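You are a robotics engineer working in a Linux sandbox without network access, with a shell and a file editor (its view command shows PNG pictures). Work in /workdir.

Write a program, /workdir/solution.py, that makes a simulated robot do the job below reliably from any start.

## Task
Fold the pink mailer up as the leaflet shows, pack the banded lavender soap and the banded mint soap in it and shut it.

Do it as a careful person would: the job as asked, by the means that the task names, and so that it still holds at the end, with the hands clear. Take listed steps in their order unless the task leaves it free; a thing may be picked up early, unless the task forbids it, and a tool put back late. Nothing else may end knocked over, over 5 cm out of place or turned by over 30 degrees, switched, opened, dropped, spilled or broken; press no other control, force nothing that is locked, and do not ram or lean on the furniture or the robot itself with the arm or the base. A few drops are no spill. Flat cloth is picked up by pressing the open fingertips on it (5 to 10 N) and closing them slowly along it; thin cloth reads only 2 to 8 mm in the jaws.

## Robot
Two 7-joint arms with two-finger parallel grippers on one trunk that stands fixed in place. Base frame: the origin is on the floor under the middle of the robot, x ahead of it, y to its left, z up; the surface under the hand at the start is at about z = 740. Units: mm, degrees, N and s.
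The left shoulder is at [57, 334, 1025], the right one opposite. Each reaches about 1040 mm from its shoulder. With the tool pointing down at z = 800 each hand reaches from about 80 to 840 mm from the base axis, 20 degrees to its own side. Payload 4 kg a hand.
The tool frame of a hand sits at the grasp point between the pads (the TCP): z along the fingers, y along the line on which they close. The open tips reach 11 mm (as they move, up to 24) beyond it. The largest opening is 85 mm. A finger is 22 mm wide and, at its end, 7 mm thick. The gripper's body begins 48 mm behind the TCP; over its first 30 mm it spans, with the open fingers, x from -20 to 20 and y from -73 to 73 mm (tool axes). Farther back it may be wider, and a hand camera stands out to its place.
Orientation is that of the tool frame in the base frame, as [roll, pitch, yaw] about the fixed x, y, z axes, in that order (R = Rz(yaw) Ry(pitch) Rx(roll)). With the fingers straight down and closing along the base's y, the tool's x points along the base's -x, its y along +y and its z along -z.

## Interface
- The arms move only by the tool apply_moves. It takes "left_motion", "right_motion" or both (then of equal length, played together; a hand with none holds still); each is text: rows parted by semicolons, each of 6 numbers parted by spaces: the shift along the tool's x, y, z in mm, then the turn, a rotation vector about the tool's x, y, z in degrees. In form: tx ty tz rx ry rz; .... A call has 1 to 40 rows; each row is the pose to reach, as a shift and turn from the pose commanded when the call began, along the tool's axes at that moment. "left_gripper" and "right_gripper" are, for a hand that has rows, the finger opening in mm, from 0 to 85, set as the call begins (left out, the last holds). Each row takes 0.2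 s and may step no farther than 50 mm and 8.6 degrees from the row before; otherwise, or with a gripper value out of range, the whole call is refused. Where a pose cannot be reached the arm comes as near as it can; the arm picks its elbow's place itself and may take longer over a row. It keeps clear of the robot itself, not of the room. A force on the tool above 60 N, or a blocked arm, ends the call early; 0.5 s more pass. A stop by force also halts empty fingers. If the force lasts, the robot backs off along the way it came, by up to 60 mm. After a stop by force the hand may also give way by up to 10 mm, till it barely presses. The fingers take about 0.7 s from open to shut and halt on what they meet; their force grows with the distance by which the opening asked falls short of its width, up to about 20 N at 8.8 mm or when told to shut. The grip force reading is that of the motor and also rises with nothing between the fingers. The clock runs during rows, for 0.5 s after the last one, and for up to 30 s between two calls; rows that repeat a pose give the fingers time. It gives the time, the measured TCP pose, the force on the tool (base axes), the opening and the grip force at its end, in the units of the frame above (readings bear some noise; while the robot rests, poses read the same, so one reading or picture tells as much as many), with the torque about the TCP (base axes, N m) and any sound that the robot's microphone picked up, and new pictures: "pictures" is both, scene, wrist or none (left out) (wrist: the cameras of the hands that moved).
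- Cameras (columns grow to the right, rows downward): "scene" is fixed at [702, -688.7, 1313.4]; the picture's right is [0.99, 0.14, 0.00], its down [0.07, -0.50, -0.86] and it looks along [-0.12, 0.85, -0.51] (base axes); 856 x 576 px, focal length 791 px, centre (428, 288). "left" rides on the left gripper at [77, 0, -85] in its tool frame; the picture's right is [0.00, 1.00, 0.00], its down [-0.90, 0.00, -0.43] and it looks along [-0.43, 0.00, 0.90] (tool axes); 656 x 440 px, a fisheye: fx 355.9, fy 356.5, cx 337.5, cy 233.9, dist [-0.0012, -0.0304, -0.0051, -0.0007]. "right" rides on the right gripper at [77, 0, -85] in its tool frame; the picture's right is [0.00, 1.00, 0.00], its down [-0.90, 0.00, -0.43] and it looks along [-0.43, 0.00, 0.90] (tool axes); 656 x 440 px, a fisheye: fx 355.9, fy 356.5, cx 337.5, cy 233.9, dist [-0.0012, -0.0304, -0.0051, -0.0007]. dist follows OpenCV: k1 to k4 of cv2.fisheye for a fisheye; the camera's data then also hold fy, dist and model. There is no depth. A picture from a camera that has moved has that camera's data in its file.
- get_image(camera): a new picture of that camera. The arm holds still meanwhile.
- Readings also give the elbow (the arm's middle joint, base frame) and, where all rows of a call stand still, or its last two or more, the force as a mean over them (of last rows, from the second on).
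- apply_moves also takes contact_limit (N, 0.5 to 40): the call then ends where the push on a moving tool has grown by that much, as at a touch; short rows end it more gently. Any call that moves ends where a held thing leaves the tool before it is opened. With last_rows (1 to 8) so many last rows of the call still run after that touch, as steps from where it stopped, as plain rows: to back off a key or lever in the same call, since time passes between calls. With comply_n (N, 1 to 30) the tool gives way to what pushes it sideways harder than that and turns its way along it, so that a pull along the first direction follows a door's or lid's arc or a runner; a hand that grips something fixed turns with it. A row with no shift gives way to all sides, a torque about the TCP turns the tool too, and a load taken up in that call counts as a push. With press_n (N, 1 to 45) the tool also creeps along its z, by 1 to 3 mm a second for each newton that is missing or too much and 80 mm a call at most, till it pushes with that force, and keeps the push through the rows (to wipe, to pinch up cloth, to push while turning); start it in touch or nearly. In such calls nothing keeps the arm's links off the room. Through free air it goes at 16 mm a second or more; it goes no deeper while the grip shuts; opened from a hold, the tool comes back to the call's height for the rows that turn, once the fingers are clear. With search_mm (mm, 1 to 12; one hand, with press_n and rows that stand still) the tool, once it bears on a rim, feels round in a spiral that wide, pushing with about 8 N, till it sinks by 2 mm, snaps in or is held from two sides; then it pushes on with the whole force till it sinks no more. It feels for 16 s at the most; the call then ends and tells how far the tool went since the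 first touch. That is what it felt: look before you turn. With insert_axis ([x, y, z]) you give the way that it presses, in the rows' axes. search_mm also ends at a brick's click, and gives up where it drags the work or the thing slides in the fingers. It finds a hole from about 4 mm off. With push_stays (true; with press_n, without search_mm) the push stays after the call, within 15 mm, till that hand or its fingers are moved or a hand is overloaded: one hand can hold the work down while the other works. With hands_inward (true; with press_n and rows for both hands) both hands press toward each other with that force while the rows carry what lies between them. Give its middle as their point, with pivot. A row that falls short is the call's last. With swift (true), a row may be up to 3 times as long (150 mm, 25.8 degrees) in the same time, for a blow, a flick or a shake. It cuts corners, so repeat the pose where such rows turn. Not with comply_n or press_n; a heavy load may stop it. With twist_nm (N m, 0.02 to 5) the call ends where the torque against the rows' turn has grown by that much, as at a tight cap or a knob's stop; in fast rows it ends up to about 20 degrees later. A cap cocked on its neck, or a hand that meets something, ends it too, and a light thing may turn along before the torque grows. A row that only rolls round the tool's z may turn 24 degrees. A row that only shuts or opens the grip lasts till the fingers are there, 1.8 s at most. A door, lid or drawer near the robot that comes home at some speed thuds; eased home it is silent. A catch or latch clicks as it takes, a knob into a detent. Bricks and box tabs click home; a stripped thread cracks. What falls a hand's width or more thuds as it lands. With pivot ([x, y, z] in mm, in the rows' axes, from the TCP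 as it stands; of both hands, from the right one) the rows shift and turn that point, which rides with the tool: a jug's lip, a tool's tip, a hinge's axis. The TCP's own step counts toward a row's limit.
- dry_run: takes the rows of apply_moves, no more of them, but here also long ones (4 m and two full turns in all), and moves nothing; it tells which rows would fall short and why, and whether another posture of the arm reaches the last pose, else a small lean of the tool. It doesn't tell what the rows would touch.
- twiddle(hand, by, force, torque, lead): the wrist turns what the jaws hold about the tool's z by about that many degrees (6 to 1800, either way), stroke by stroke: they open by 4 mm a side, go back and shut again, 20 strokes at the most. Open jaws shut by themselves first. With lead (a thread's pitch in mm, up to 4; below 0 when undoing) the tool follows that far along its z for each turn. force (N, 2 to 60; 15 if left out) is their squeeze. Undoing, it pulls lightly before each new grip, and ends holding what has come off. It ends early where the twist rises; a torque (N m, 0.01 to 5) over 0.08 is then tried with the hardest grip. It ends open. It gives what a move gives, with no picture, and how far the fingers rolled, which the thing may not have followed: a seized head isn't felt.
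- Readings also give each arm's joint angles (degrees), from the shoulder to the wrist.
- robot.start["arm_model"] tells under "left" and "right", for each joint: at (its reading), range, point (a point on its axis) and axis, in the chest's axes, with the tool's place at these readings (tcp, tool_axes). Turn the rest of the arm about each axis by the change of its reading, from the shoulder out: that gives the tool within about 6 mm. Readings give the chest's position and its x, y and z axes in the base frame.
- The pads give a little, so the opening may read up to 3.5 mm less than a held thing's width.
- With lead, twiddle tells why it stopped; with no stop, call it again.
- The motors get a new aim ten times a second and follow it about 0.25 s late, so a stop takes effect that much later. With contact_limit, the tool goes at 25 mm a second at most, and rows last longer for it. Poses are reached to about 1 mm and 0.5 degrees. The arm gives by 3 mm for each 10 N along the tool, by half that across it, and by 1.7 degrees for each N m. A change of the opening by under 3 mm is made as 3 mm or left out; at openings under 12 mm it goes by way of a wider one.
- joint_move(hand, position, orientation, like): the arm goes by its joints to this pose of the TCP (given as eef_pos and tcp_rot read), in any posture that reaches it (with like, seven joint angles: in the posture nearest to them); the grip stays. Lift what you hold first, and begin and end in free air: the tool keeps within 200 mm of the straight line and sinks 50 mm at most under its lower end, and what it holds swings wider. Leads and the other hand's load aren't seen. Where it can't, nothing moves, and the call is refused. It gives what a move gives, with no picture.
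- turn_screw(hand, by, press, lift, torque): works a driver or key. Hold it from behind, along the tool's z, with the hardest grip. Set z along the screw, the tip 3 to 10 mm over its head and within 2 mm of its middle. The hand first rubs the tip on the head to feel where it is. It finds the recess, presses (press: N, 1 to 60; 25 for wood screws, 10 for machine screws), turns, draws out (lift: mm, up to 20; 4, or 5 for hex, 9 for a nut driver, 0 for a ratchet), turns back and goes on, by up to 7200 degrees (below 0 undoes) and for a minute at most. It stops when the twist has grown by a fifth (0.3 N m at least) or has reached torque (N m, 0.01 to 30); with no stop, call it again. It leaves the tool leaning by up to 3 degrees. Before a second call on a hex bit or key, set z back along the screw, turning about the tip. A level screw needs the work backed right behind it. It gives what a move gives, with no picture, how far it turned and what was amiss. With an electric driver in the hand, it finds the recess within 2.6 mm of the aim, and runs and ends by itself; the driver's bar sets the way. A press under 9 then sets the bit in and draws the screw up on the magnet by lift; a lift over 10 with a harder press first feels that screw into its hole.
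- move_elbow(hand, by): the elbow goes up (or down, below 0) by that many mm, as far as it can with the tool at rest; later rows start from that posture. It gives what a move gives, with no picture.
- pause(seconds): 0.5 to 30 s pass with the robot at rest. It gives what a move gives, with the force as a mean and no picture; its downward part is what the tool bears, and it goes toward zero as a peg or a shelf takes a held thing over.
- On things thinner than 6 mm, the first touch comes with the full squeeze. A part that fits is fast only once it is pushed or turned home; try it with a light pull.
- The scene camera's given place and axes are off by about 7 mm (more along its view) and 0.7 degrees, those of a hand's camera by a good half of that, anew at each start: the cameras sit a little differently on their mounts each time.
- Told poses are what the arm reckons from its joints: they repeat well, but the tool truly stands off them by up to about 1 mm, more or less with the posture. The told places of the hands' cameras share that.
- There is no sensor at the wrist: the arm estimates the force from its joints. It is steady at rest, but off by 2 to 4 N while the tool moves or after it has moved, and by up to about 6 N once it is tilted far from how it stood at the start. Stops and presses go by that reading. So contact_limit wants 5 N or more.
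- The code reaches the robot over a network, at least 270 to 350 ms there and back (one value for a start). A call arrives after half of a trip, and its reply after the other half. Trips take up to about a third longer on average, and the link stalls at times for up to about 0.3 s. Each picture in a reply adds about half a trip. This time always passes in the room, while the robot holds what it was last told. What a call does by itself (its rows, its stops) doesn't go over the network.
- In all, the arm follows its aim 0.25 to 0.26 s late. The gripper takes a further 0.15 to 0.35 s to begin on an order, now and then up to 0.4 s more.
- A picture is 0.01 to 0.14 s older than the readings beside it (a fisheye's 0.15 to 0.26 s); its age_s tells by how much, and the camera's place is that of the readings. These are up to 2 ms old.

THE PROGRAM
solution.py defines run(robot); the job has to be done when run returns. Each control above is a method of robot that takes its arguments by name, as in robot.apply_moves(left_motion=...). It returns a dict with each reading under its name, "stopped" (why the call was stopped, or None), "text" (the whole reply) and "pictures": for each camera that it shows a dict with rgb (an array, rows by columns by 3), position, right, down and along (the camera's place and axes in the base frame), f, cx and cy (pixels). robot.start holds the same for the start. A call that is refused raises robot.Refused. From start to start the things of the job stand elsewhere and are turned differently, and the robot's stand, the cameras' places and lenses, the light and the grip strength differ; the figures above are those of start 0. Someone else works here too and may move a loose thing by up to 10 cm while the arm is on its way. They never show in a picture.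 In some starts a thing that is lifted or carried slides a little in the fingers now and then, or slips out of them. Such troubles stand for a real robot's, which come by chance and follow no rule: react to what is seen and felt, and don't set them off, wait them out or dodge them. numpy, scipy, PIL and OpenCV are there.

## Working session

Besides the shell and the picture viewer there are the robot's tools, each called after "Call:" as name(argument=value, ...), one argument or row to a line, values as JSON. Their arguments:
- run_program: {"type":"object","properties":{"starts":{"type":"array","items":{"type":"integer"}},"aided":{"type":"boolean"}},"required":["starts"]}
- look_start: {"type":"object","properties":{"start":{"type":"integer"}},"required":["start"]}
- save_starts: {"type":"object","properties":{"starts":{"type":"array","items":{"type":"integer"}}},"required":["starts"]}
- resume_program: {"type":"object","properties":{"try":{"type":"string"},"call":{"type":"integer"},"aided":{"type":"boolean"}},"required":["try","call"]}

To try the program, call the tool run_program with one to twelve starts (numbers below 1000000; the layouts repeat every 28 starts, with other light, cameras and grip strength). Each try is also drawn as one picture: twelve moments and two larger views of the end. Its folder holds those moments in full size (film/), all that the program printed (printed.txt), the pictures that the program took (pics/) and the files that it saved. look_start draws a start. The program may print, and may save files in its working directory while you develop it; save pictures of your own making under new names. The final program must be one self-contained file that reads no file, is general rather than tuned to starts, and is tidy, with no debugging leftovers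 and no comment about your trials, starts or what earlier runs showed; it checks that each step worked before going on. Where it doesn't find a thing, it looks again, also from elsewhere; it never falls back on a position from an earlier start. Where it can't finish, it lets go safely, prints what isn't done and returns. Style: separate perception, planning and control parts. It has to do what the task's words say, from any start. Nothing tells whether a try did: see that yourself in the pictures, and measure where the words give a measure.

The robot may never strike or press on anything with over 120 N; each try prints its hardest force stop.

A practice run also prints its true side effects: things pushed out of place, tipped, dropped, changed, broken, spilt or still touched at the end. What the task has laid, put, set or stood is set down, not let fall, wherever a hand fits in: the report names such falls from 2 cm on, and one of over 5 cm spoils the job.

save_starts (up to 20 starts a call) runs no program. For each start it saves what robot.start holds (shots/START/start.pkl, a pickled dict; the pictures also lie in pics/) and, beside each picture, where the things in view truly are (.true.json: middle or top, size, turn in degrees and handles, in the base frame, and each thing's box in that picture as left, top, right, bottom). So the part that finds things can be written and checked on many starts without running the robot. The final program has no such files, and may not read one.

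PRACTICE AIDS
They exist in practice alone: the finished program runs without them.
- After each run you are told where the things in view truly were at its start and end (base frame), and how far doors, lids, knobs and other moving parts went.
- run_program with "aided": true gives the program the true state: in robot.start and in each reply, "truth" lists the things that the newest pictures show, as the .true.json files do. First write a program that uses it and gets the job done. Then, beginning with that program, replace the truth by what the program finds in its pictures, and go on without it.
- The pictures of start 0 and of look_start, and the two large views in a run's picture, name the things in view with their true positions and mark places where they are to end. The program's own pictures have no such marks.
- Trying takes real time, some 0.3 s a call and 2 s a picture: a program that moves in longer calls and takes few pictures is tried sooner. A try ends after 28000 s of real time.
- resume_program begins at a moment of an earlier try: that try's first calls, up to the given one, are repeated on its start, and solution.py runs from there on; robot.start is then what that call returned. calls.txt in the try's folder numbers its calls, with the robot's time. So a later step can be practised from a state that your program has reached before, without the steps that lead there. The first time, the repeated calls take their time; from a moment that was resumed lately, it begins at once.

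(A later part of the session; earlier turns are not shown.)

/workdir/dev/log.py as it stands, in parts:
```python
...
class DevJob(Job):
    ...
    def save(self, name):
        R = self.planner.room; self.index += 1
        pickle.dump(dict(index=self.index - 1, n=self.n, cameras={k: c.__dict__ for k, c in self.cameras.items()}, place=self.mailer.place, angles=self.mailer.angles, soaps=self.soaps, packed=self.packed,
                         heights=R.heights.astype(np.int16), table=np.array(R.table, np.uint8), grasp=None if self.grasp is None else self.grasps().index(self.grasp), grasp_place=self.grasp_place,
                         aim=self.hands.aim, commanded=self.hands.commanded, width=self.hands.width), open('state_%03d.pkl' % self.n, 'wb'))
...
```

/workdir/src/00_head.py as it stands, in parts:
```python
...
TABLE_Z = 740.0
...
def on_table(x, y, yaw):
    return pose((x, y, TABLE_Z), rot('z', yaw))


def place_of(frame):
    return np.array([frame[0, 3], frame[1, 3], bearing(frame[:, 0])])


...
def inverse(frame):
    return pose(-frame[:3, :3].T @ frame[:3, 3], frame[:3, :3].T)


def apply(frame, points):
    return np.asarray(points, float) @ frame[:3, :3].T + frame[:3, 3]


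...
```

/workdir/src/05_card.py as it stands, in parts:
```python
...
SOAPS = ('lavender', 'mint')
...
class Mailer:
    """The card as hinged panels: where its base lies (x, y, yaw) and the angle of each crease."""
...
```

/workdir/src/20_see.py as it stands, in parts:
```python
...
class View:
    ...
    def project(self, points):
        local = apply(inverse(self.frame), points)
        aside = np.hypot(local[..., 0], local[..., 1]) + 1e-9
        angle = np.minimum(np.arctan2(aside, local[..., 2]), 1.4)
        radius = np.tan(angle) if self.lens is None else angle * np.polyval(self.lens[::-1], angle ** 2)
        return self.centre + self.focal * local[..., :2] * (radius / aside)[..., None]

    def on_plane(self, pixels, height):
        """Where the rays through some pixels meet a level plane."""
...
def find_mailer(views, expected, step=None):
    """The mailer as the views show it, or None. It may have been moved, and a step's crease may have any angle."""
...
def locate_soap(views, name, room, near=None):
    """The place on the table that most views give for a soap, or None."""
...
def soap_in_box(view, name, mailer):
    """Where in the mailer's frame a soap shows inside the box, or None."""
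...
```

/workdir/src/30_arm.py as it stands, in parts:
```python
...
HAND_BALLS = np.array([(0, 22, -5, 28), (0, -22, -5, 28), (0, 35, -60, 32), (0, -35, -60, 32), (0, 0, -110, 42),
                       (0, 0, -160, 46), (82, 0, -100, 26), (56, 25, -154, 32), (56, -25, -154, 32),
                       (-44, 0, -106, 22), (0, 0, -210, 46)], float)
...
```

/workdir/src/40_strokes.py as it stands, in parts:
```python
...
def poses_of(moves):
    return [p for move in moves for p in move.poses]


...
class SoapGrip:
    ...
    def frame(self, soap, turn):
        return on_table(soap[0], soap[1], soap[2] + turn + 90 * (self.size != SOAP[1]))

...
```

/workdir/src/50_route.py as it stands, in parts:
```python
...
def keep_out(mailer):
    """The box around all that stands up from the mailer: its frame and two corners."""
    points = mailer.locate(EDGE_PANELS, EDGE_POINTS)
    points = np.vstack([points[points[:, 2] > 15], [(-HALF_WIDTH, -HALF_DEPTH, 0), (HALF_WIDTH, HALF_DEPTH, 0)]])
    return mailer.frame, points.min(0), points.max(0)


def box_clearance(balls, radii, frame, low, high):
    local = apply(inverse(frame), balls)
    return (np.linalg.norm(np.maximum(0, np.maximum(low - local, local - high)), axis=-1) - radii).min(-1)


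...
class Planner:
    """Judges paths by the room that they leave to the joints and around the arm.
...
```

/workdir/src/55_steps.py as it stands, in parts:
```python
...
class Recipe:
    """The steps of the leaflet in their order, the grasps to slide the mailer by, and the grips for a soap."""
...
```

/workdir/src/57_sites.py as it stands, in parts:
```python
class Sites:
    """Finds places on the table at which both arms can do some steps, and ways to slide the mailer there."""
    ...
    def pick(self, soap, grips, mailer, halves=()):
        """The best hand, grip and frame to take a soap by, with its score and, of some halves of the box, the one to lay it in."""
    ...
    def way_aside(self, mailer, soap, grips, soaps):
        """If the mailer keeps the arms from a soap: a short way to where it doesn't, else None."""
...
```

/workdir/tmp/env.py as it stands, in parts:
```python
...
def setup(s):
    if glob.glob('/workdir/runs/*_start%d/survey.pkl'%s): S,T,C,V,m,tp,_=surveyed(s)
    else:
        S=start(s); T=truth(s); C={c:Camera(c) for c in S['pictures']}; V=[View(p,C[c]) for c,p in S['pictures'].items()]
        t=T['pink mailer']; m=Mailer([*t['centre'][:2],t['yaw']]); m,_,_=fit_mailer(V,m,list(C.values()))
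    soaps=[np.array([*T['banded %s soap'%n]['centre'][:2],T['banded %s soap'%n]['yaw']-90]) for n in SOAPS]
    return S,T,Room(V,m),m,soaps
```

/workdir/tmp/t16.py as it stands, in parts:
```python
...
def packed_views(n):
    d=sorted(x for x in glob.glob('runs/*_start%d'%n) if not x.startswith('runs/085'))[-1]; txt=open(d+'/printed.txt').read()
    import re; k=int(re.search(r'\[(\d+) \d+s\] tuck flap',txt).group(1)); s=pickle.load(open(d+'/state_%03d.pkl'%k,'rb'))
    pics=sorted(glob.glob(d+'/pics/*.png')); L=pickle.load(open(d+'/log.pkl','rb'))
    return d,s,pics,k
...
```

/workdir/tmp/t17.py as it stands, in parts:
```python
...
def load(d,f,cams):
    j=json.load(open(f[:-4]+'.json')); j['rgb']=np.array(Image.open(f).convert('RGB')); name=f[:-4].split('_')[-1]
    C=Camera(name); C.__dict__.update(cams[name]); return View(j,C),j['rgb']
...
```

Call:
run_program(
  starts=[408,401],
)

```text
start 408: the program ran to its end; ended at 1389 s after 542 calls; force stops 0; side effects: none; picture: runs/089_start408/film.png
truly, at the start (base frame, mm): pink mailer middle [624.0, -133.0, 741.0], turned -39.0 degrees; banded lavender soap middle [507.0, 186.0, 749.0], turned 100.0 degrees; pink mailer inside top [626.0, -130.0, 743.0], turned -39.0 degrees; banded mint soap middle [861.0, -213.0, 749.0], turned 99.0 degrees; pink mailer left lid wing middle [655.0, 63.0, 741.0], turned to 0.0 degrees (shut 90.0, open 0.0); pink mailer left back ear middle [594.0, 2.0, 741.0], turned to 0.0 degrees (shut 90.0, open 0.0); pink mailer left inner wall middle [475.0, -11.0, 741.0], turned to 0.0 degrees (shut 90.0, open 0.0); pink mailer left wall top middle [502.0, -33.0, 741.0], turned to 0.0 degrees (shut 90.0, open 0.0); pink mailer right front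 ear middle [654.0, -268.0, 741.0], turned to -0.0 degrees (shut 90.0, open 0.0); pink mailer left outer wall middle [530.0, -56.0, 741.0], turned to -0.0 degrees (shut 90.0, open 0.0); pink mailer front wall middle [569.0, -200.0, 741.0], turned to 0.0 degrees (shut 90.0, open 0.0); leaflet middle [800.0, 261.0, 873.0], turned -48.0 degrees; short mould wall middle [815.0, -369.0, 761.0], turned -135.0 degrees; pink mailer lid middle [733.0, -1.0, 741.0], turned to -0.0 degrees (shut 90.0, open 0.0); pink mailer back wall middle [679.0, -66.0, 741.0], turned to -0.0 degrees (shut 90.0, open 0.0); pink mailer right outer wall middle [717.0, -210.0, 741.0], turned to -0.0 degrees (shut 90.0, open 0.0)
truly, at the end (base frame, mm): pink mailer middle [546.0, -93.0, 741.0], turned -90.0 degrees
truly, parts that move: pink mailer left lid wing turns from 90 (shut) to 0 (open) degrees: 0 at the start, -8.4 to 165.1 on the way, 96.6 at the end; pink mailer left back ear turns from 90 (shut) to 0 (open) degrees: 0 at the start, -74.1 to 148.4 on the way, 90 at the end; pink mailer left inner wall turns from 90 (shut) to 0 (open) degrees: 0 at the start, 0 to 109.4 on the way, 86.6 at the end; pink mailer left wall top turns from 90 (shut) to 0 (open) degrees: 0 at the start, -1 to 98.9 on the way, 92.7 at the end; pink mailer right front ear turns from 90 (shut) to 0 (open) degrees: -0 at the start, -24.4 to 139.3 on the way, 89.5 at the end; pink mailer left outer wall turns from 90 (shut) to 0 (open) degrees: -0 at the start, -0 to 90.4 on the way, 89.6 at the end; pink mailer front wall turns from 90 (shut) to 0 (open) degrees: 0 at the start, 0 to 145.5 on the way, 89.4 at the end; pink mailer lid turns from 90 (shut) to 0 (open) degrees: -0 at the start, -5.6 to 85.8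 on the way, 82.9 at the end
Trouble in pressing the lid home: the left hand was kept 19 mm above its aim
Trouble in pressing the lid home: the left hand was kept 19 mm above its aim
Trouble in pressing the lid home: the left hand was kept 19 mm above its aim
Trouble in pressing the lid home: the left hand was kept 19 mm above its aim
Trouble in pressing the lid home: the left hand was kept 19 mm above its aim
Trouble in pressing the lid home: the left hand was kept 19 mm above its aim
Not done: pressing the lid home

start 401: the program ran to its end; ended at 1165 s after 401 calls; force stops 1, the hardest at 77 N; side effects: none; picture: runs/089_start401/film.png
truly, at the start (base frame, mm): pink mailer middle [356.0, -108.0, 741.0], turned -92.0 degrees; banded lavender soap middle [453.0, 244.0, 749.0], turned -52.0 degrees; pink mailer inside top [360.0, -108.0, 743.0], turned -92.0 degrees; banded mint soap middle [593.0, -259.0, 749.0], turned 95.0 degrees; short mould wall middle [490.0, -387.0, 761.0], turned 180.0 degrees; pink mailer right back ear middle [438.0, -220.0, 741.0], turned to 0.0 degrees (shut 90.0, open 0.0); pink mailer right lid wing middle [525.0, -214.0, 741.0], turned to 0.0 degrees (shut 90.0, open 0.0); pink mailer right wall top middle [352.0, -265.0, 741.0], turned to 0.0 degrees (shut 90.0, open 0.0); pink mailer right inner wall middle [350.0, -300.0, 741.0], turned to 0.0 degrees (shut 90.0, open 0.0); pink mailer right outer wall middle [353.0, -229.0, 741.0], turned to -0.0 degrees (shut 90.0, open 0.0); long mould wall middle [435.0, -443.0, 761.0], turned 180.0 degrees; short mould wall middle [315.0, -387.0, 761.0], turned 180.0 degrees; pink mailer back wall middle [443.0, -111.0, 741.0], turned to -0.0 degrees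 (shut 90.0, open 0.0); pink mailer lid middle [528.0, -114.0, 741.0], turned to -0.0 degrees (shut 90.0, open 0.0); pink mailer left inner wall middle [362.0, 84.0, 741.0], turned to 0.0 degrees (shut 90.0, open 0.0); long mould wall middle [435.0, -495.0, 761.0], turned 180.0 degrees
truly, at the end (base frame, mm): pink mailer middle [633.0, 159.0, 742.0], turned -95.0 degrees; banded lavender soap middle [505.0, 140.0, 749.0], turned -5.0 degrees; banded mint soap middle [596.0, -262.0, 749.0], turned 94.0 degrees; long mould wall middle [435.0, -443.0, 761.0], turned 180.0 degrees; short mould wall middle [490.0, -387.0, 761.0], turned 180.0 degrees; long mould wall middle [435.0, -495.0, 761.0], turned 180.0 degrees; short mould wall middle [315.0, -387.0, 761.0], turned 180.0 degrees
truly, parts that move: pink mailer right back ear turns from 90 (shut) to 0 (open) degrees: 0 at the start, -74.7 to 146.3 on the way, 89.5 at the end; pink mailer right lid wing turns from 90 (shut) to 0 (open) degrees: 0 at the start, -22.7 to 1.1 on the way, -8 at the end; pink mailer right wall top turns from 90 (shut) to 0 (open) degrees: 0 at the start, -1 to 99.3 on the way, 94.8 at the end; pink mailer right inner wall turns from 90 (shut) to 0 (open) degrees: 0 at the start, 0 to 108.9 on the way, 84.6 at the end; pink mailer right outer wall turns from 90 (shut) to 0 (open) degrees: -0 at the start, -0.1 to 90.4 on the way, 89.6 at the end; pink mailer back wall turns from 90 (shut) to 0 (open) degrees: -0 at the start, -0 to 161.3 on the way, 91.1 at the end; pink mailer lid turns from 90 (shut) to 0 (open) degrees: -0 at the start, -5.1 to 84.7 on the way, 49.4 at the end; pink mailer left inner wall turns from 90 (shut) to 0 (open) degrees: 0 at the start, -0.1 to 109.5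 on the way, 84.6 at the end
Trouble in packing the lavender soap: stopped in row 5 (left hand): the force on the tool passed its limit at 77 N (the readings are from after the stop); the commanded pose is now the measured one
Trouble in packing the lavender soap: the mailer doesn't look as it should
Trouble in packing the lavender soap: the mailer doesn't look as it should
Trouble in packing the lavender soap: the mailer doesn't look as it should
Trouble in packing the lavender soap: the mailer doesn't look as it should
Trouble in packing the lavender soap: the mailer doesn't look as it should
Not done: packing the lavender soap, packing the mint soap, folding the tuck flap, folding the right wing, folding the left wing, folding the lid, pressing the lid home
```

```bash
cd /workdir && python - <<'E'
import glob,os
from PIL import Image, ImageDraw
def L(r): return sorted(glob.glob('runs/089_start%d/pics/*.png'%r),key=lambda f:int(os.path.basename(f).split('_')[0]))
for r in (408,401): print(r,[os.path.basename(p)[:-4] for p in L(r)[-62:]])
E
tail -125 runs/089_start401/calls.txt | cut -c1-130 | head -70
```

```text
408 ['266_left', '267_scene', '275_left', '276_scene', '290_right', '291_scene', '310_right', '311_scene', '321_right', '322_scene', '330_right', '331_scene', '337_left', '339_left', '354_left', '355_scene', '358_right', '360_right', '373_right', '375_right', '391_right', '392_scene', '401_right', '402_scene', '406_right', '407_scene', '419_right', '420_scene', '436_right', '437_scene', '447_right', '448_scene', '462_left', '463_scene', '473_left', '474_scene', '479_left', '480_scene', '493_left', '494_scene', '496_left', '497_scene', '509_left', '510_scene', '512_left', '513_scene', '527_left', '528_scene', '530_left', '531_scene', '542_left', '543_scene',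 '545_left', '546_scene', '557_left', '558_scene', '560_left', '561_scene', '572_left', '573_scene', '575_left', '576_scene']
401 ['205_scene', '216_right', '217_scene', '227_right', '228_scene', '241_left', '242_scene', '253_left', '254_scene', '263_left', '264_scene', '273_left', '274_scene', '294_left', '295_scene', '303_left', '304_scene', '317_right', '318_scene', '338_right', '339_scene', '347_right', '348_scene', '356_left', '362_left', '363_scene', '365_left', '366_scene', '368_left', '369_scene', '373_left', '375_left', '389_left', '390_scene', '392_left', '393_scene', '395_left', '396_scene', '399_left', '400_scene', '402_left', '403_scene', '405_left', '406_scene', '409_left', '410_scene', '412_left', '413_scene', '415_left', '416_scene', '419_left', '420_scene', '422_left', '423_scene', '425_left', '426_scene', '429_left', '430_scene', '432_left', '433_scene', '435_left', '436_scene']
277 836.4 s apply_moves
278 838.7 s apply_moves
279 840.2 s apply_moves
280 846.9 s apply_moves
281 848.8 s apply_moves
282 849.2 s get_image
283 849.9 s get_image
284 856.6 s joint_move
285 860.1 s joint_move
286 862.2 s apply_moves
287 864.6 s apply_moves
288 866.4 s apply_moves
289 868.8 s apply_moves
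290 874.0 s apply_moves
291 875.7 s apply_moves
292 877.8 s apply_moves
293 880.0 s apply_moves
294 881.5 s apply_moves
295 883.8 s apply_moves
296 886.2 s apply_moves
297 888.7 s apply_moves
298 891.2 s apply_moves
299 893.8 s apply_moves
300 900.2 s apply_moves
301 901.9 s apply_moves
302 902.2 s get_image
303 902.8 s get_image
304 909.1 s apply_moves
305 911.0 s apply_moves
306 912.2 s apply_moves
307 915.3 s apply_moves
308 916.8 s apply_moves
309 923.2 s apply_moves
310 925.3 s apply_moves
311 925.6 s get_image
312 926.2 s get_image
313 928.0 s apply_moves
314 929.8 s apply_moves
315 931.0 s apply_moves
316 938.1 s apply_moves
317 939.8 s apply_moves
318 946.5 s joint_move
319 948.4 s apply_moves
320 948.8 s get_image
321 950.9 s apply_moves
322 952.4 s apply_moves
323 954.0 s apply_moves
324 955.4 s apply_moves
325 962.2 s joint_move
326 962.6 s get_image
327 963.1 s get_image
328 970.3 s apply_moves
329 970.7 s get_image
330 971.3 s get_image
331 974.8 s apply_moves
332 975.2 s get_image
333 975.8 s get_image
334 977.5 s apply_moves
335 982.7 s joint_move
336 984.6 s apply_moves
337 985.0 s get_image
338 987.9 s apply_moves
339 988.4 s get_image
340 990.4 s apply_moves
341 992.5 s apply_moves
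342 994.7 s apply_moves
343 995.9 s apply_moves
344 998.1 s apply_moves
345 1004.6 s joint_move
346 1006.9 s apply_moves
```

View /workdir/runs/089_start401/film.png

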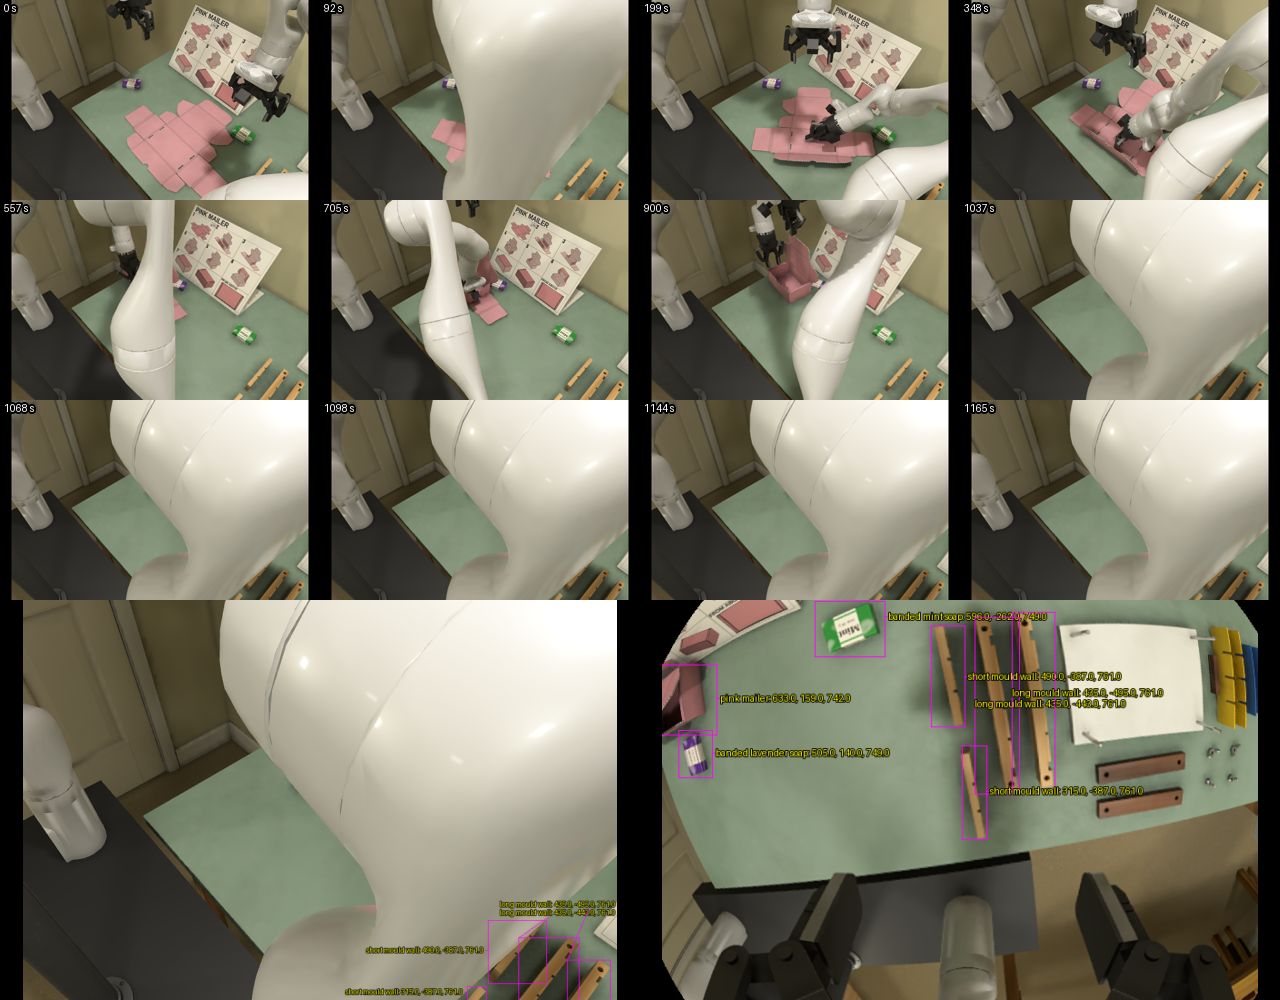

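```bash
cd /workdir && python - <<'E'
from PIL import Image, ImageDraw
T=[(401,n) for n in ('356_left','365_left','366_scene','368_left','369_scene','373_left','375_left','389_left')]+[(408,n) for n in ('354_left','391_right','479_left','575_left')]
o=Image.new('RGB',(500*4,400*3)); D=ImageDraw.Draw(o)
for i,(r,n) in enumerate(T):
    m=Image.open(f'runs/089_start{r}/pics/{n}.png').convert('RGB')
    if r==408: m=m.crop((190,40,470,264))
    o.paste(m.resize((500,400),Image.LANCZOS),((i%4)*500,(i//4)*400)); D.text(((i%4)*500+5,(i//4)*400+5),f'{r} {n}',fill='yellow')
o.save('tmp/a.png')
import json
for n in ('356_left','362_left','365_left','368_left','373_left','375_left','389_left'): j=json.load(open(f'runs/089_start401/pics/{n}.json')); print(n,j['position'],j['along'],j['down'])
E
sed -n 345,358p runs/089_start401/calls.txt; ls runs/089_start401 runs/089_start401/film; cat src/50_route.py
```

```text
356_left [637.2, 15.6, 951.0] [-0.1945, 0.5149, -0.8349] [-0.2924, 0.782, 0.5504]
362_left [439.3, 209.5, 1250.4] [0.424, -0.0616, -0.9035] [0.8947, -0.1262, 0.4284]
365_left [585.7, 151.4, 1221.4] [-0.2468, -0.146, -0.958] [-0.9575, -0.1151, 0.2642]
368_left [565.6, 456.8, 1210.1] [-0.3358, -0.2722, -0.9018] [-0.7036, -0.5641, 0.4322]
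373_left [641.5, 13.1, 951.7] [-0.2278, 0.5006, -0.8352] [-0.3434, 0.7613, 0.5499]
375_left [637.3, 17.9, 868.7] [-0.2237, 0.5055, -0.8333] [-0.3366, 0.7622, 0.5528]
389_left [441.4, 211.6, 1190.1] [0.4236, -0.0698, -0.9031] [0.8932, -0.1339, 0.4293]
345 1004.6 s joint_move
346 1006.9 s apply_moves
347 1011.3 s apply_moves
348 1012.9 s apply_moves
349 1015.0 s apply_moves
350 1016.9 s apply_moves
351 1019.1 s apply_moves
352 1020.8 s apply_moves
353 1021.2 s get_image
354 1021.8 s get_image
355 1026.8 s apply_moves
356 1027.2 s get_image
357 1027.8 s get_image
358 1036.2 s apply_moves
runs/089_start401:
calls.txt
film
film.png
pics
printed.txt
solution.py

runs/089_start401/film:
00_0s.png
01_92s.png
02_199s.png
03_348s.png
04_557s.png
05_705s.png
06_900s.png
07_1037s.png
08_1068s.png
09_1098s.png
10_1144s.png
11_1165s.png

def key_poses(poses, step=60, turn=16):
    """A path thinned out or filled in to about even steps, for judging it."""
    kept = [poses[0]]
    for candidate in poses[1:-1]:
        change = inverse(kept[-1]) @ candidate
        if np.linalg.norm(change[:3, 3]) > step / 2 or np.linalg.norm(to_rotvec(change[:3, :3])) > turn / 2:
            kept.append(candidate)
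    return np.array(kept[:1] + subdivide(kept[0], kept[1:] + poses[-1:], step, turn))


def keep_out(mailer):
    """The box around all that stands up from the mailer: its frame and two corners."""
    points = mailer.locate(EDGE_PANELS, EDGE_POINTS)
    points = np.vstack([points[points[:, 2] > 15], [(-HALF_WIDTH, -HALF_DEPTH, 0), (HALF_WIDTH, HALF_DEPTH, 0)]])
    return mailer.frame, points.min(0), points.max(0)


def box_clearance(balls, radii, frame, low, high):
    local = apply(inverse(frame), balls)
    return (np.linalg.norm(np.maximum(0, np.maximum(low - local, local - high)), axis=-1) - radii).min(-1)


def trunk_clearance(balls):
    """Distance from the robot's mast and from the plate that its arms stand on."""
    mast = (np.linalg.norm(balls[..., :2], axis=-1) - RADII - 45).min(-1)
    count = len(HAND_BALLS) + 4
    return np.minimum(mast, box_clearance(balls[..., :count, :], RADII[:count], np.eye(4), (-130, -430, 0), (130, 430, 900)))


def arm_clearance(balls, others, hands_too=True):
    squares = (balls ** 2).sum(-1)[..., None] + (others ** 2).sum(-1)[..., None, :] - 2 * balls @ others.swapaxes(-1, -2)
    gaps = np.sqrt(abs(squares)) - (RADII[:, None] + RADII)
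    if not hands_too:
        gaps[..., :len(HAND_BALLS), :len(HAND_BALLS)] = np.inf
    return gaps.min((-1, -2))


def lifted_clear(hand_pose, box, extra=0):
    for height in range(0, 300, 15):
        balls = apply(raised(hand_pose, height), HAND_BALLS[:, :3])
        if box_clearance(balls, HAND_BALLS[:, 3], *box) > 20 and (balls[:, 2] - HAND_BALLS[:, 3]).min() > TABLE_Z + 60:
            break
    return raised(hand_pose, height + extra)


@dataclass
class Trip:
    """A hand that is to get from where it is to the first of some poses, in a posture that suits them all."""
    hand: str
    joints: np.ndarray
    now: np.ndarray
    poses: list
    mailer: Mailer
    others: np.ndarray          # balls of the other arm
    other_holds: bool           # the hands then work side by side
    passing: np.ndarray = None  # balls of the other arm on the way that it will take later

    @property
    def obstacles(self):
        return {'others': self.others, 'hands_too': not self.other_holds, 'passing': self.passing}


@dataclass
class Route:
    """Up from where the hand is, over by the joints, and down to where its work begins."""
    rise: np.ndarray
    swings: list  # of (pose, joints)
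    score: float


class Planner:
    """Judges paths by the room that they leave to the joints and around the arm.

    A score is in degrees of joint travel; a clearance counts half a degree for each mm.
    """

    ROLLS = np.arange(-75.0, 76, 15)
    AMPLE = 22.0

    def __init__(self, start, room):
        self.arms = {hand: Arm(start, hand) for hand in HANDS}
        self.room = room

    def work_scores(self, hand, paths, **obstacles):
        """For each path and each roll of the upper arm, the joints along the path and their score."""
        joints = self.arms[hand].postures(paths[:, 0], self.ROLLS)
        course, short = self.arms[hand].follow(joints, np.repeat(paths, len(self.ROLLS), axis=0))
        course = course.reshape(len(paths), len(self.ROLLS), -1, 7)
        return course, self.course_scores(hand, course, short.reshape(len(paths), -1), **obstacles)

    def course_scores(self, hand, course, short, others=None, hands_too=True, passing=None, box=None):
        arm = self.arms[hand]
        balls = arm.balls(course)
        clearance = np.minimum(trunk_clearance(balls), self.room.clearance(balls, RADII) + 10)
        if box:
            clearance = np.minimum(clearance, box_clearance(balls, RADII, *box) + 20)
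        if others is not None:
            clearance = np.minimum(clearance, arm_clearance(balls, others, hands_too) + 10)
        if passing is not None:
            clearance = np.minimum(clearance, arm_clearance(balls[..., -1:, :, :], passing, False).min(-1)[..., None] + 20)
        return np.minimum(arm.margin(course), clearance / 2).min(-1) - 3 * np.maximum(0, short - 2)

    def suits(self, trip, joints, drop):
        """The score of a posture, with the hand above the first pose, for a trip's work."""
        course, short = self.arms[trip.hand].follow(joints[None], key_poses([drop] + trip.poses)[None])
        return self.course_scores(trip.hand, course, short, **trip.obstacles)[0]

    def air_clearance(self, balls, others, box):
        """Least clearance on ways through free air; it counts a little more where an end of the way is tight."""
        clearance = np.minimum.reduce([trunk_clearance(balls), self.room.clearance(balls, RADII),
                                       arm_clearance(balls, others), box_clearance(balls, RADII, *box),
                                       (balls[..., 2] - RADII).min(-1) - TABLE_Z - 30])
        return clearance.min(-1) + np.clip(20 - np.minimum(clearance[..., 0], clearance[..., -1]), 0, 15)

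    def swing_clearance(self, trip, first, last, box):
        """Least clearance on the straight ways in joint space from one posture to each of some others."""
        balls = self.arms[trip.hand].balls(first + (last - first)[:, None] * np.linspace(0, 1, 15)[:, None])
        # The robot takes another way where the tool would stray or sink too far.
        tips = balls[..., :2, :].mean(-2)
        chord = tips[:, :1] + (tips[:, -1:] - tips[:, :1]) * np.linspace(0, 1, 15)[:, None]
        stray = np.linalg.norm(tips[:, :, None] - chord[:, None], axis=-1).min(-1).max(-1)
        sink = tips[:, [0, -1], 2].min(1) - tips[..., 2].min(1)
        return np.minimum(self.air_clearance(balls, trip.others, box), np.minimum(220 - stray, 75 - sink).clip(-5))

    def straight_way(self, trip):
        """Poses that lead up, straight over and to above the trip's first pose, if that leaves ample room."""
        arm, box = self.arms[trip.hand], keep_out(trip.mailer)
        for turns, more in ((0, 0), (1, 0), (0, 50), (1, 50)):
            rise, drop = lifted_clear(trip.now, box, more), lifted_clear(trip.poses[0], box, more)
            way, upward = [rise] + glide(rise, drop, turns), key_poses([trip.now, rise])
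            (course,), (short,) = arm.follow(trip.joints[None], np.concatenate([upward, key_poses(way, 40)])[None])
            if (short < 2 and arm.margin(course).min() > 12
                    and self.air_clearance(arm.balls(course[len(upward):]), trip.others, box) > 24
                    and self.suits(trip, course[-1], drop) > self.AMPLE - 4):
                return way
        return None

    def route(self, trip):
        """The best way by the joints."""
        arm, box, best = self.arms[trip.hand], keep_out(trip.mailer), None
        rest = self.resting_pose(trip.hand, trip.mailer.place)
        stops = arm.postures(rest[None], self.ROLLS[3:8:2])
        for rise_more, drop_more in ((0, 0), (60, 60), (120, 0), (0, 120), (140, 140)):
            rise, drop = lifted_clear(trip.now, box, rise_more), lifted_clear(trip.poses[0], box, drop_more)
            ((*_, risen),), (short,) = arm.follow(trip.joints[None], key_poses([trip.now, rise])[None])
            (courses,), (scores,) = self.work_scores(trip.hand, key_poses([drop] + trip.poses)[None], **trip.obstacles)
            strain = 3 * max(0, short - 2) + 2 * max(0, min(8, arm.margin(trip.joints)) - arm.margin(risen))
            goals, scores = courses[:, 0], np.minimum(scores, self.AMPLE) - strain - (rise_more + drop_more) / 100
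            for stop, first_leg in [(None, np.inf)] + list(zip(stops, self.swing_clearance(trip, risen, stops, box))):
                origin = risen if stop is None else stop
                clearance = np.minimum(first_leg, self.swing_clearance(trip, origin, goals, box))
                total = scores - np.maximum(0, 30 - clearance) - np.abs(goals - origin).max(1) / 60 - 5 * (stop is not None)
                i = total.argmax()
                if best is None or total[i] > best.score:
                    best = Route(rise, ([] if stop is None else [(rest, stop)]) + [(drop, goals[i])], total[i])
            if best.score > self.AMPLE - 6:
                break
        return best

    def resting_pose(self, hand, work):
        """High up, and turned outward from the work."""
        x, y, _ = self.arms[hand].shoulder
        away = np.clip(bearing(work[:2] - (x, y)) - 60 * SIDE[hand], -90, 90)
        return tool((x + 370 * cos(away), y + 370 * sin(away), TABLE_Z + 360), away)

    def look_pose(self, hand, target, camera, height, others=None):
        """Fingers pointing at a spot on the table from as nearly overhead as the arm allows."""
        toward = bearing(self.arms[hand].shoulder[:2] - target)
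        leans, turns = np.reshape(np.meshgrid([0, 12, 24, 36, 48, 56], [0, -30, 30]), (2, -1))
        poses = np.array([backed(tool((*target, TABLE_Z), camera + turn, leaning(toward, lean)), height / cos(lean))
                          for lean, turn in zip(leans, turns)])
        scores = self.work_scores(hand, poses[:, None], others=others)[1].max(1)
        return poses[(np.minimum(scores, self.AMPLE) - leans / 4 - abs(turns) / 10).argmax()]
```

View /workdir/tmp/a.png

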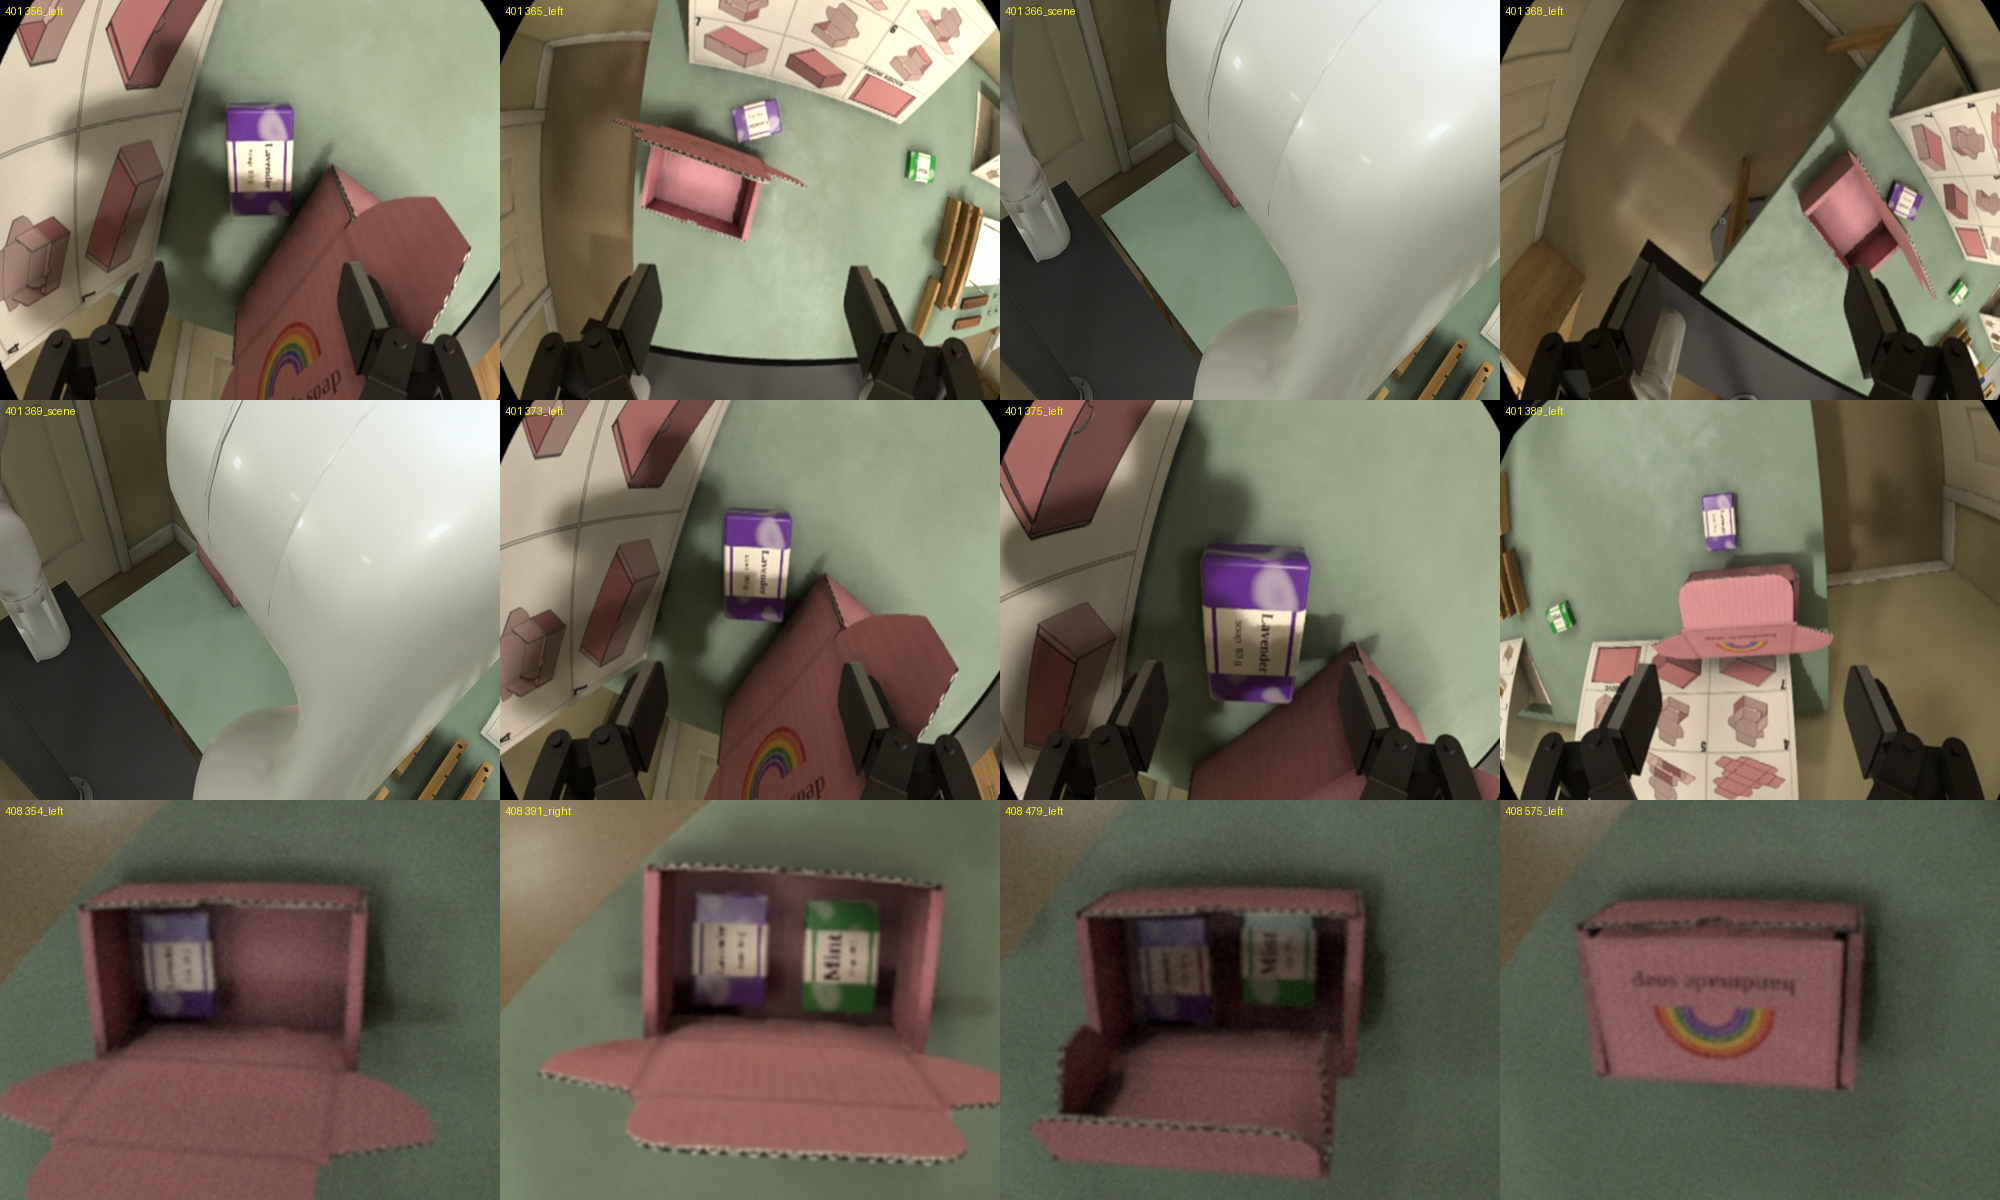

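```bash
cd /workdir && cat tmp/t16.py; cat tmp/env.py; sed -n 1,25p src/30_arm.py
```

```text
exec(open('/workdir/tmp/env.py').read())
import pickle,json
from PIL import Image,ImageDraw
np.set_printoptions(precision=1,suppress=True,linewidth=200)
def load(d,f,cams):
    j=json.load(open(f[:-4]+'.json')); j['rgb']=np.array(Image.open(f).convert('RGB')); name=f[:-4].split('_')[-1]
    C=Camera(name); C.__dict__.update(cams[name]); return View(j,C),j['rgb']
def packed_views(n):
    d=sorted(x for x in glob.glob('runs/*_start%d'%n) if not x.startswith('runs/085'))[-1]; txt=open(d+'/printed.txt').read()
    import re; k=int(re.search(r'\[(\d+) \d+s\] tuck flap',txt).group(1)); s=pickle.load(open(d+'/state_%03d.pkl'%k,'rb'))
    pics=sorted(glob.glob(d+'/pics/*.png')); L=pickle.load(open(d+'/log.pkl','rb'))
    return d,s,pics,k
if __name__=='__main__':
    W=Image.new('RGB',(1500,800))
    for i,n in enumerate((387,342,411,385,351,360)):
        d,s,pics,k=packed_views(n); m=Mailer(s['place'],s['angles'])
        calls=[l.split() for l in open(d+'/calls.txt')]; idx=sum(c[-1]=='get_image' for c in calls[:k])
        own=[p for p in pics if not p.split('/')[-1].startswith('000')]; f=own[idx-2]
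        V,rgb=load(d,f,s['cameras'])
        g=np.stack(np.meshgrid(np.linspace(-100,100,500),np.linspace(80,-80,400),[22.]),-1)[:,:,0]
        px=V.project(apply(m.frame,g)).astype(np.float32); im=Image.fromarray(cv2.remap(rgb,px[...,0],px[...,1],cv2.INTER_CUBIC)); D=ImageDraw.Draw(im)
        for x in (-62,-12,12,62): D.line([(250+2.5*x,0),(250+2.5*x,400)],fill='yellow')
        D.text((5,5),'%d %s'%(n,f.split('/')[-1])); W.paste(im,(i%3*500,i//3*400))
    W.save('tmp/a.png')
import os; os.environ['OMP_NUM_THREADS']=os.environ['OPENBLAS_NUM_THREADS']='1'
exec(open('/workdir/tmp/t2.py').read().split("if __name__")[0])
def setup(s):
    if glob.glob('/workdir/runs/*_start%d/survey.pkl'%s): S,T,C,V,m,tp,_=surveyed(s)
    else:
        S=start(s); T=truth(s); C={c:Camera(c) for c in S['pictures']}; V=[View(p,C[c]) for c,p in S['pictures'].items()]
        t=T['pink mailer']; m=Mailer([*t['centre'][:2],t['yaw']]); m,_,_=fit_mailer(V,m,list(C.values()))
    soaps=[np.array([*T['banded %s soap'%n]['centre'][:2],T['banded %s soap'%n]['yaw']-90]) for n in SOAPS]
    return S,T,Room(V,m),m,soaps

# ======================================================================================== planning

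# Balls that cover the hand with its camera and plug: x, y, z in the tool's frame, and radius.
HAND_BALLS = np.array([(0, 22, -5, 28), (0, -22, -5, 28), (0, 35, -60, 32), (0, -35, -60, 32), (0, 0, -110, 42),
                       (0, 0, -160, 46), (82, 0, -100, 26), (56, 25, -154, 32), (56, -25, -154, 32),
                       (-44, 0, -106, 22), (0, 0, -210, 46)], float)
# Balls along the arm: between which two joints, how far along, and radius.
ARM_BALLS = ((5, 6, 0.5, 46), (5, 6, 0, 52), (3, 5, 0.8, 48), (3, 5, 0.6, 48), (3, 5, 0.4, 48), (3, 5, 0.2, 50),
             (3, 5, 0, 60), (1, 3, 0.8, 52), (1, 3, 0.6, 52), (1, 3, 0.4, 52))
RADII = np.r_[HAND_BALLS[:, 3], [ball[3] for ball in ARM_BALLS]]


class Arm:
    """Kinematics of one arm. Every method takes many postures at once."""

    LEVER = 300.0  # mm that count as much as one radian

    def __init__(self, start, hand):
        model = start['arm_model'][hand]
        chest = pose(start['chest position'], np.array(start['chest axes']).T)
        self.reading = np.array(model['at'])
        low, high = np.array(model['range']).T
        # The elbow is kept bent, and the wrist is never turned over: it takes a wide swing to turn it back.
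        self.low = np.maximum(low, (-180, -180, -180, 15, -150, -55, -180))
```

```bash
cd /workdir && cat > tmp/t19.py <<'E'
exec(open('/workdir/tmp/t16.py').read().split("if __name__")[0])
W=Image.new('RGB',(2000,800))
z={c:{'cast':None,'error':np.zeros(6)} for c in ('left','right','scene')}
for i,n in enumerate((408,404,387,342,403,412,419,411)):
    if n==408:
        s0=packed_views(404)[1]; d='runs/089_start408'; f=d+'/pics/391_right.png'; V,rgb=load(d,f,z); V2,_=load(d,d+'/pics/392_scene.png',z)
        m=find_mailer([V],Mailer((540,-95,-90),s0['angles']))
    else:
        d=sorted(x for x in glob.glob('runs/*_start%d'%n) if x[5:8] not in('085','086'))[-1]; txt=open(d+'/printed.txt').read()
        import re; k=int(re.search(r'\[(\d+) \d+s\] tuck flap',txt).group(1)); s=pickle.load(open(d+'/state_%03d.pkl'%k,'rb'))
        pics=sorted(glob.glob(d+'/pics/*.png')); m=Mailer(s['place'],s['angles'])
        calls=[l.split() for l in open(d+'/calls.txt')]; idx=sum(c[-1]=='get_image' for c in calls[:k])
        f=[p for p in pics if not p.split('/')[-1].startswith('000')][idx-2]; V,rgb=load(d,f,s['cameras'])
    g=np.stack(np.meshgrid(np.linspace(-100,100,500),np.linspace(80,-80,400),[22.]),-1)[:,:,0]
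    px=V.project(apply(m.frame,g)).astype(np.float32); im=Image.fromarray(cv2.remap(rgb,px[...,0],px[...,1],cv2.INTER_CUBIC)); D=ImageDraw.Draw(im)
    for x in (-65,65): D.line([(250+2.5*x,0),(250+2.5*x,400)],fill='yellow')
    D.line([(0,200+2.5*49.5),(500,200+2.5*49.5)],fill='cyan')
    D.text((5,5),'%d %s'%(n,f.split('/')[-1])); W.paste(im,(i%4*500,i//4*400))
    out=[]
    for name in SOAPS:
        p=apply(inverse(m.frame),V.on_plane(np.argwhere(V.soaps[name])[:,::-1],TABLE_Z+22))[:,:2]; p=p[(abs(p)<(84,60)).all(1)]
        out.append((np.percentile(p[:,0],[1,99]),np.percentile(p[:,1],[1,99]),soap_in_box(V,name,m)))
    print(n,m.place,out)
W.save('tmp/a.png')
E
python tmp/t19.py & cat > tmp/t20.py <<'E'
exec(open('/workdir/tmp/t16.py').read().split("if __name__")[0])
z={c:{'cast':None,'error':np.zeros(6)} for c in ('left','right','scene')}
S,T,R,m0,soaps=setup(9); d='runs/089_start401'
s0=pickle.load(open(sorted(glob.glob('runs/088_start404/state_316.pkl'))[0],'rb'))
Vs=[load(d,d+'/pics/%s.png'%n,z)[0] for n in ('365_left','368_left')]
m=find_mailer(Vs,Mailer((500,180,-100),s0['angles'])); soap=locate_soap(Vs,'lavender',R); print(m.place,soap,place_of(inverse(m.frame)@on_table(*soap)))
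P=Planner(S,R); Si=Sites(P); K=Recipe()
print(keep_out(m)[1:])
for G,h in ((K.packing_grips,('left','right')),(K.fetching_grips,())):
    p=Si.pick(soap,G,m,h); print(p.hand,p.grip.tilt,p.grip.size,p.turn,p.score)
    F=p.grip.frame(soap,p.turn); print([round(float(box_clearance(apply(F@q,HAND_BALLS[:,:3]),HAND_BALLS[:,3],*keep_out(m)))) for q in poses_of(p.grip.hover+p.grip.take)])
print(Si.way_aside(m,soap,K.fetching_grips,[soap]))
pickle.dump((m.place,m.angles,soap),open('tmp/c401.pkl','wb'))
E
python tmp/t20.py; wait
```

```text
408 [502.5 -93.2 -90.3] [(array([15.6, 39.5]), array([-38.9,  37.1]), array([26.8, 22.4])), (array([-59.3, -12.7]), array([-35.7,  36.7]), array([-42.1, -20.9]))]
404 [ 542.5 -174.4  -88.8] [(array([17.2, 47.3]), array([-35.6,  39.2]), array([26.8, 27.7])), (array([-52.8,  -5.2]), array([-32.6,  40.3]), array([-36.4, -17.8]))]
387 [500.5 179.  -98.3] [(array([16.2, 65.9]), array([-34. ,  40.7]), array([48.1, 24.2])), (array([-54.9,  -9.2]), array([-34.8,  36.6]), array([-37.6, -20.9]))]
342 [ 520.3  -27.9 -101.8] [(array([16.3, 64.2]), array([-40.6,  35.8]), array([34.9, 22.1])), (array([-58.2,  -8.5]), array([-30.4,  43.9]), array([-27.1,  27. ]))]
403 [ 544.7 -146.9  -78.1] [(array([14. , 63.2]), array([-32.2,  42.7]), array([36.3, 31.6])), (array([-53.9,  -8.9]), array([-31.5,  40.6]), array([-24.9,  25.1]))]
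412 [502.8 180.4 -98.8] [(array([13.5, 62.6]), array([-29.3,  45.8]), array([43.3, 28. ])), (array([-57.3, -11.2]), array([-32.4,  40. ]), array([-39.7, -18. ]))]
419 [ 567.  -150.7  -88.2] [(array([15.8, 60.5]), array([-33.3,  41.5]), array([35. , 29.9])), (array([-54.1,  -8.1]), array([-34.7,  38.1]), array([-37.7, -19.3]))]
411 [ 523.2 -296.5 -100.3] [(array([-61.1, -13.2]), array([-43.2,  33. ]), array([-42. , -25.9])), (array([10.6, 41.4]), array([-31.6,  42.6]), array([ 24.8, -15.9]))]
[504.1 176.5 -99.3] [602.3  92.   23.1] [ 67.5 110.5 122.4]
(array([-132. ,  -56.4,    0. ]), array([132. ,  54.5, 229.5]))
left 8 50.0 0 10.239633202381668
[0, 0, 0, 0, 0, 0, 0]
left 0 50.0 180 7.21807654303953
[-6, -6, -6, -6, -6, -6, -6]
None
```

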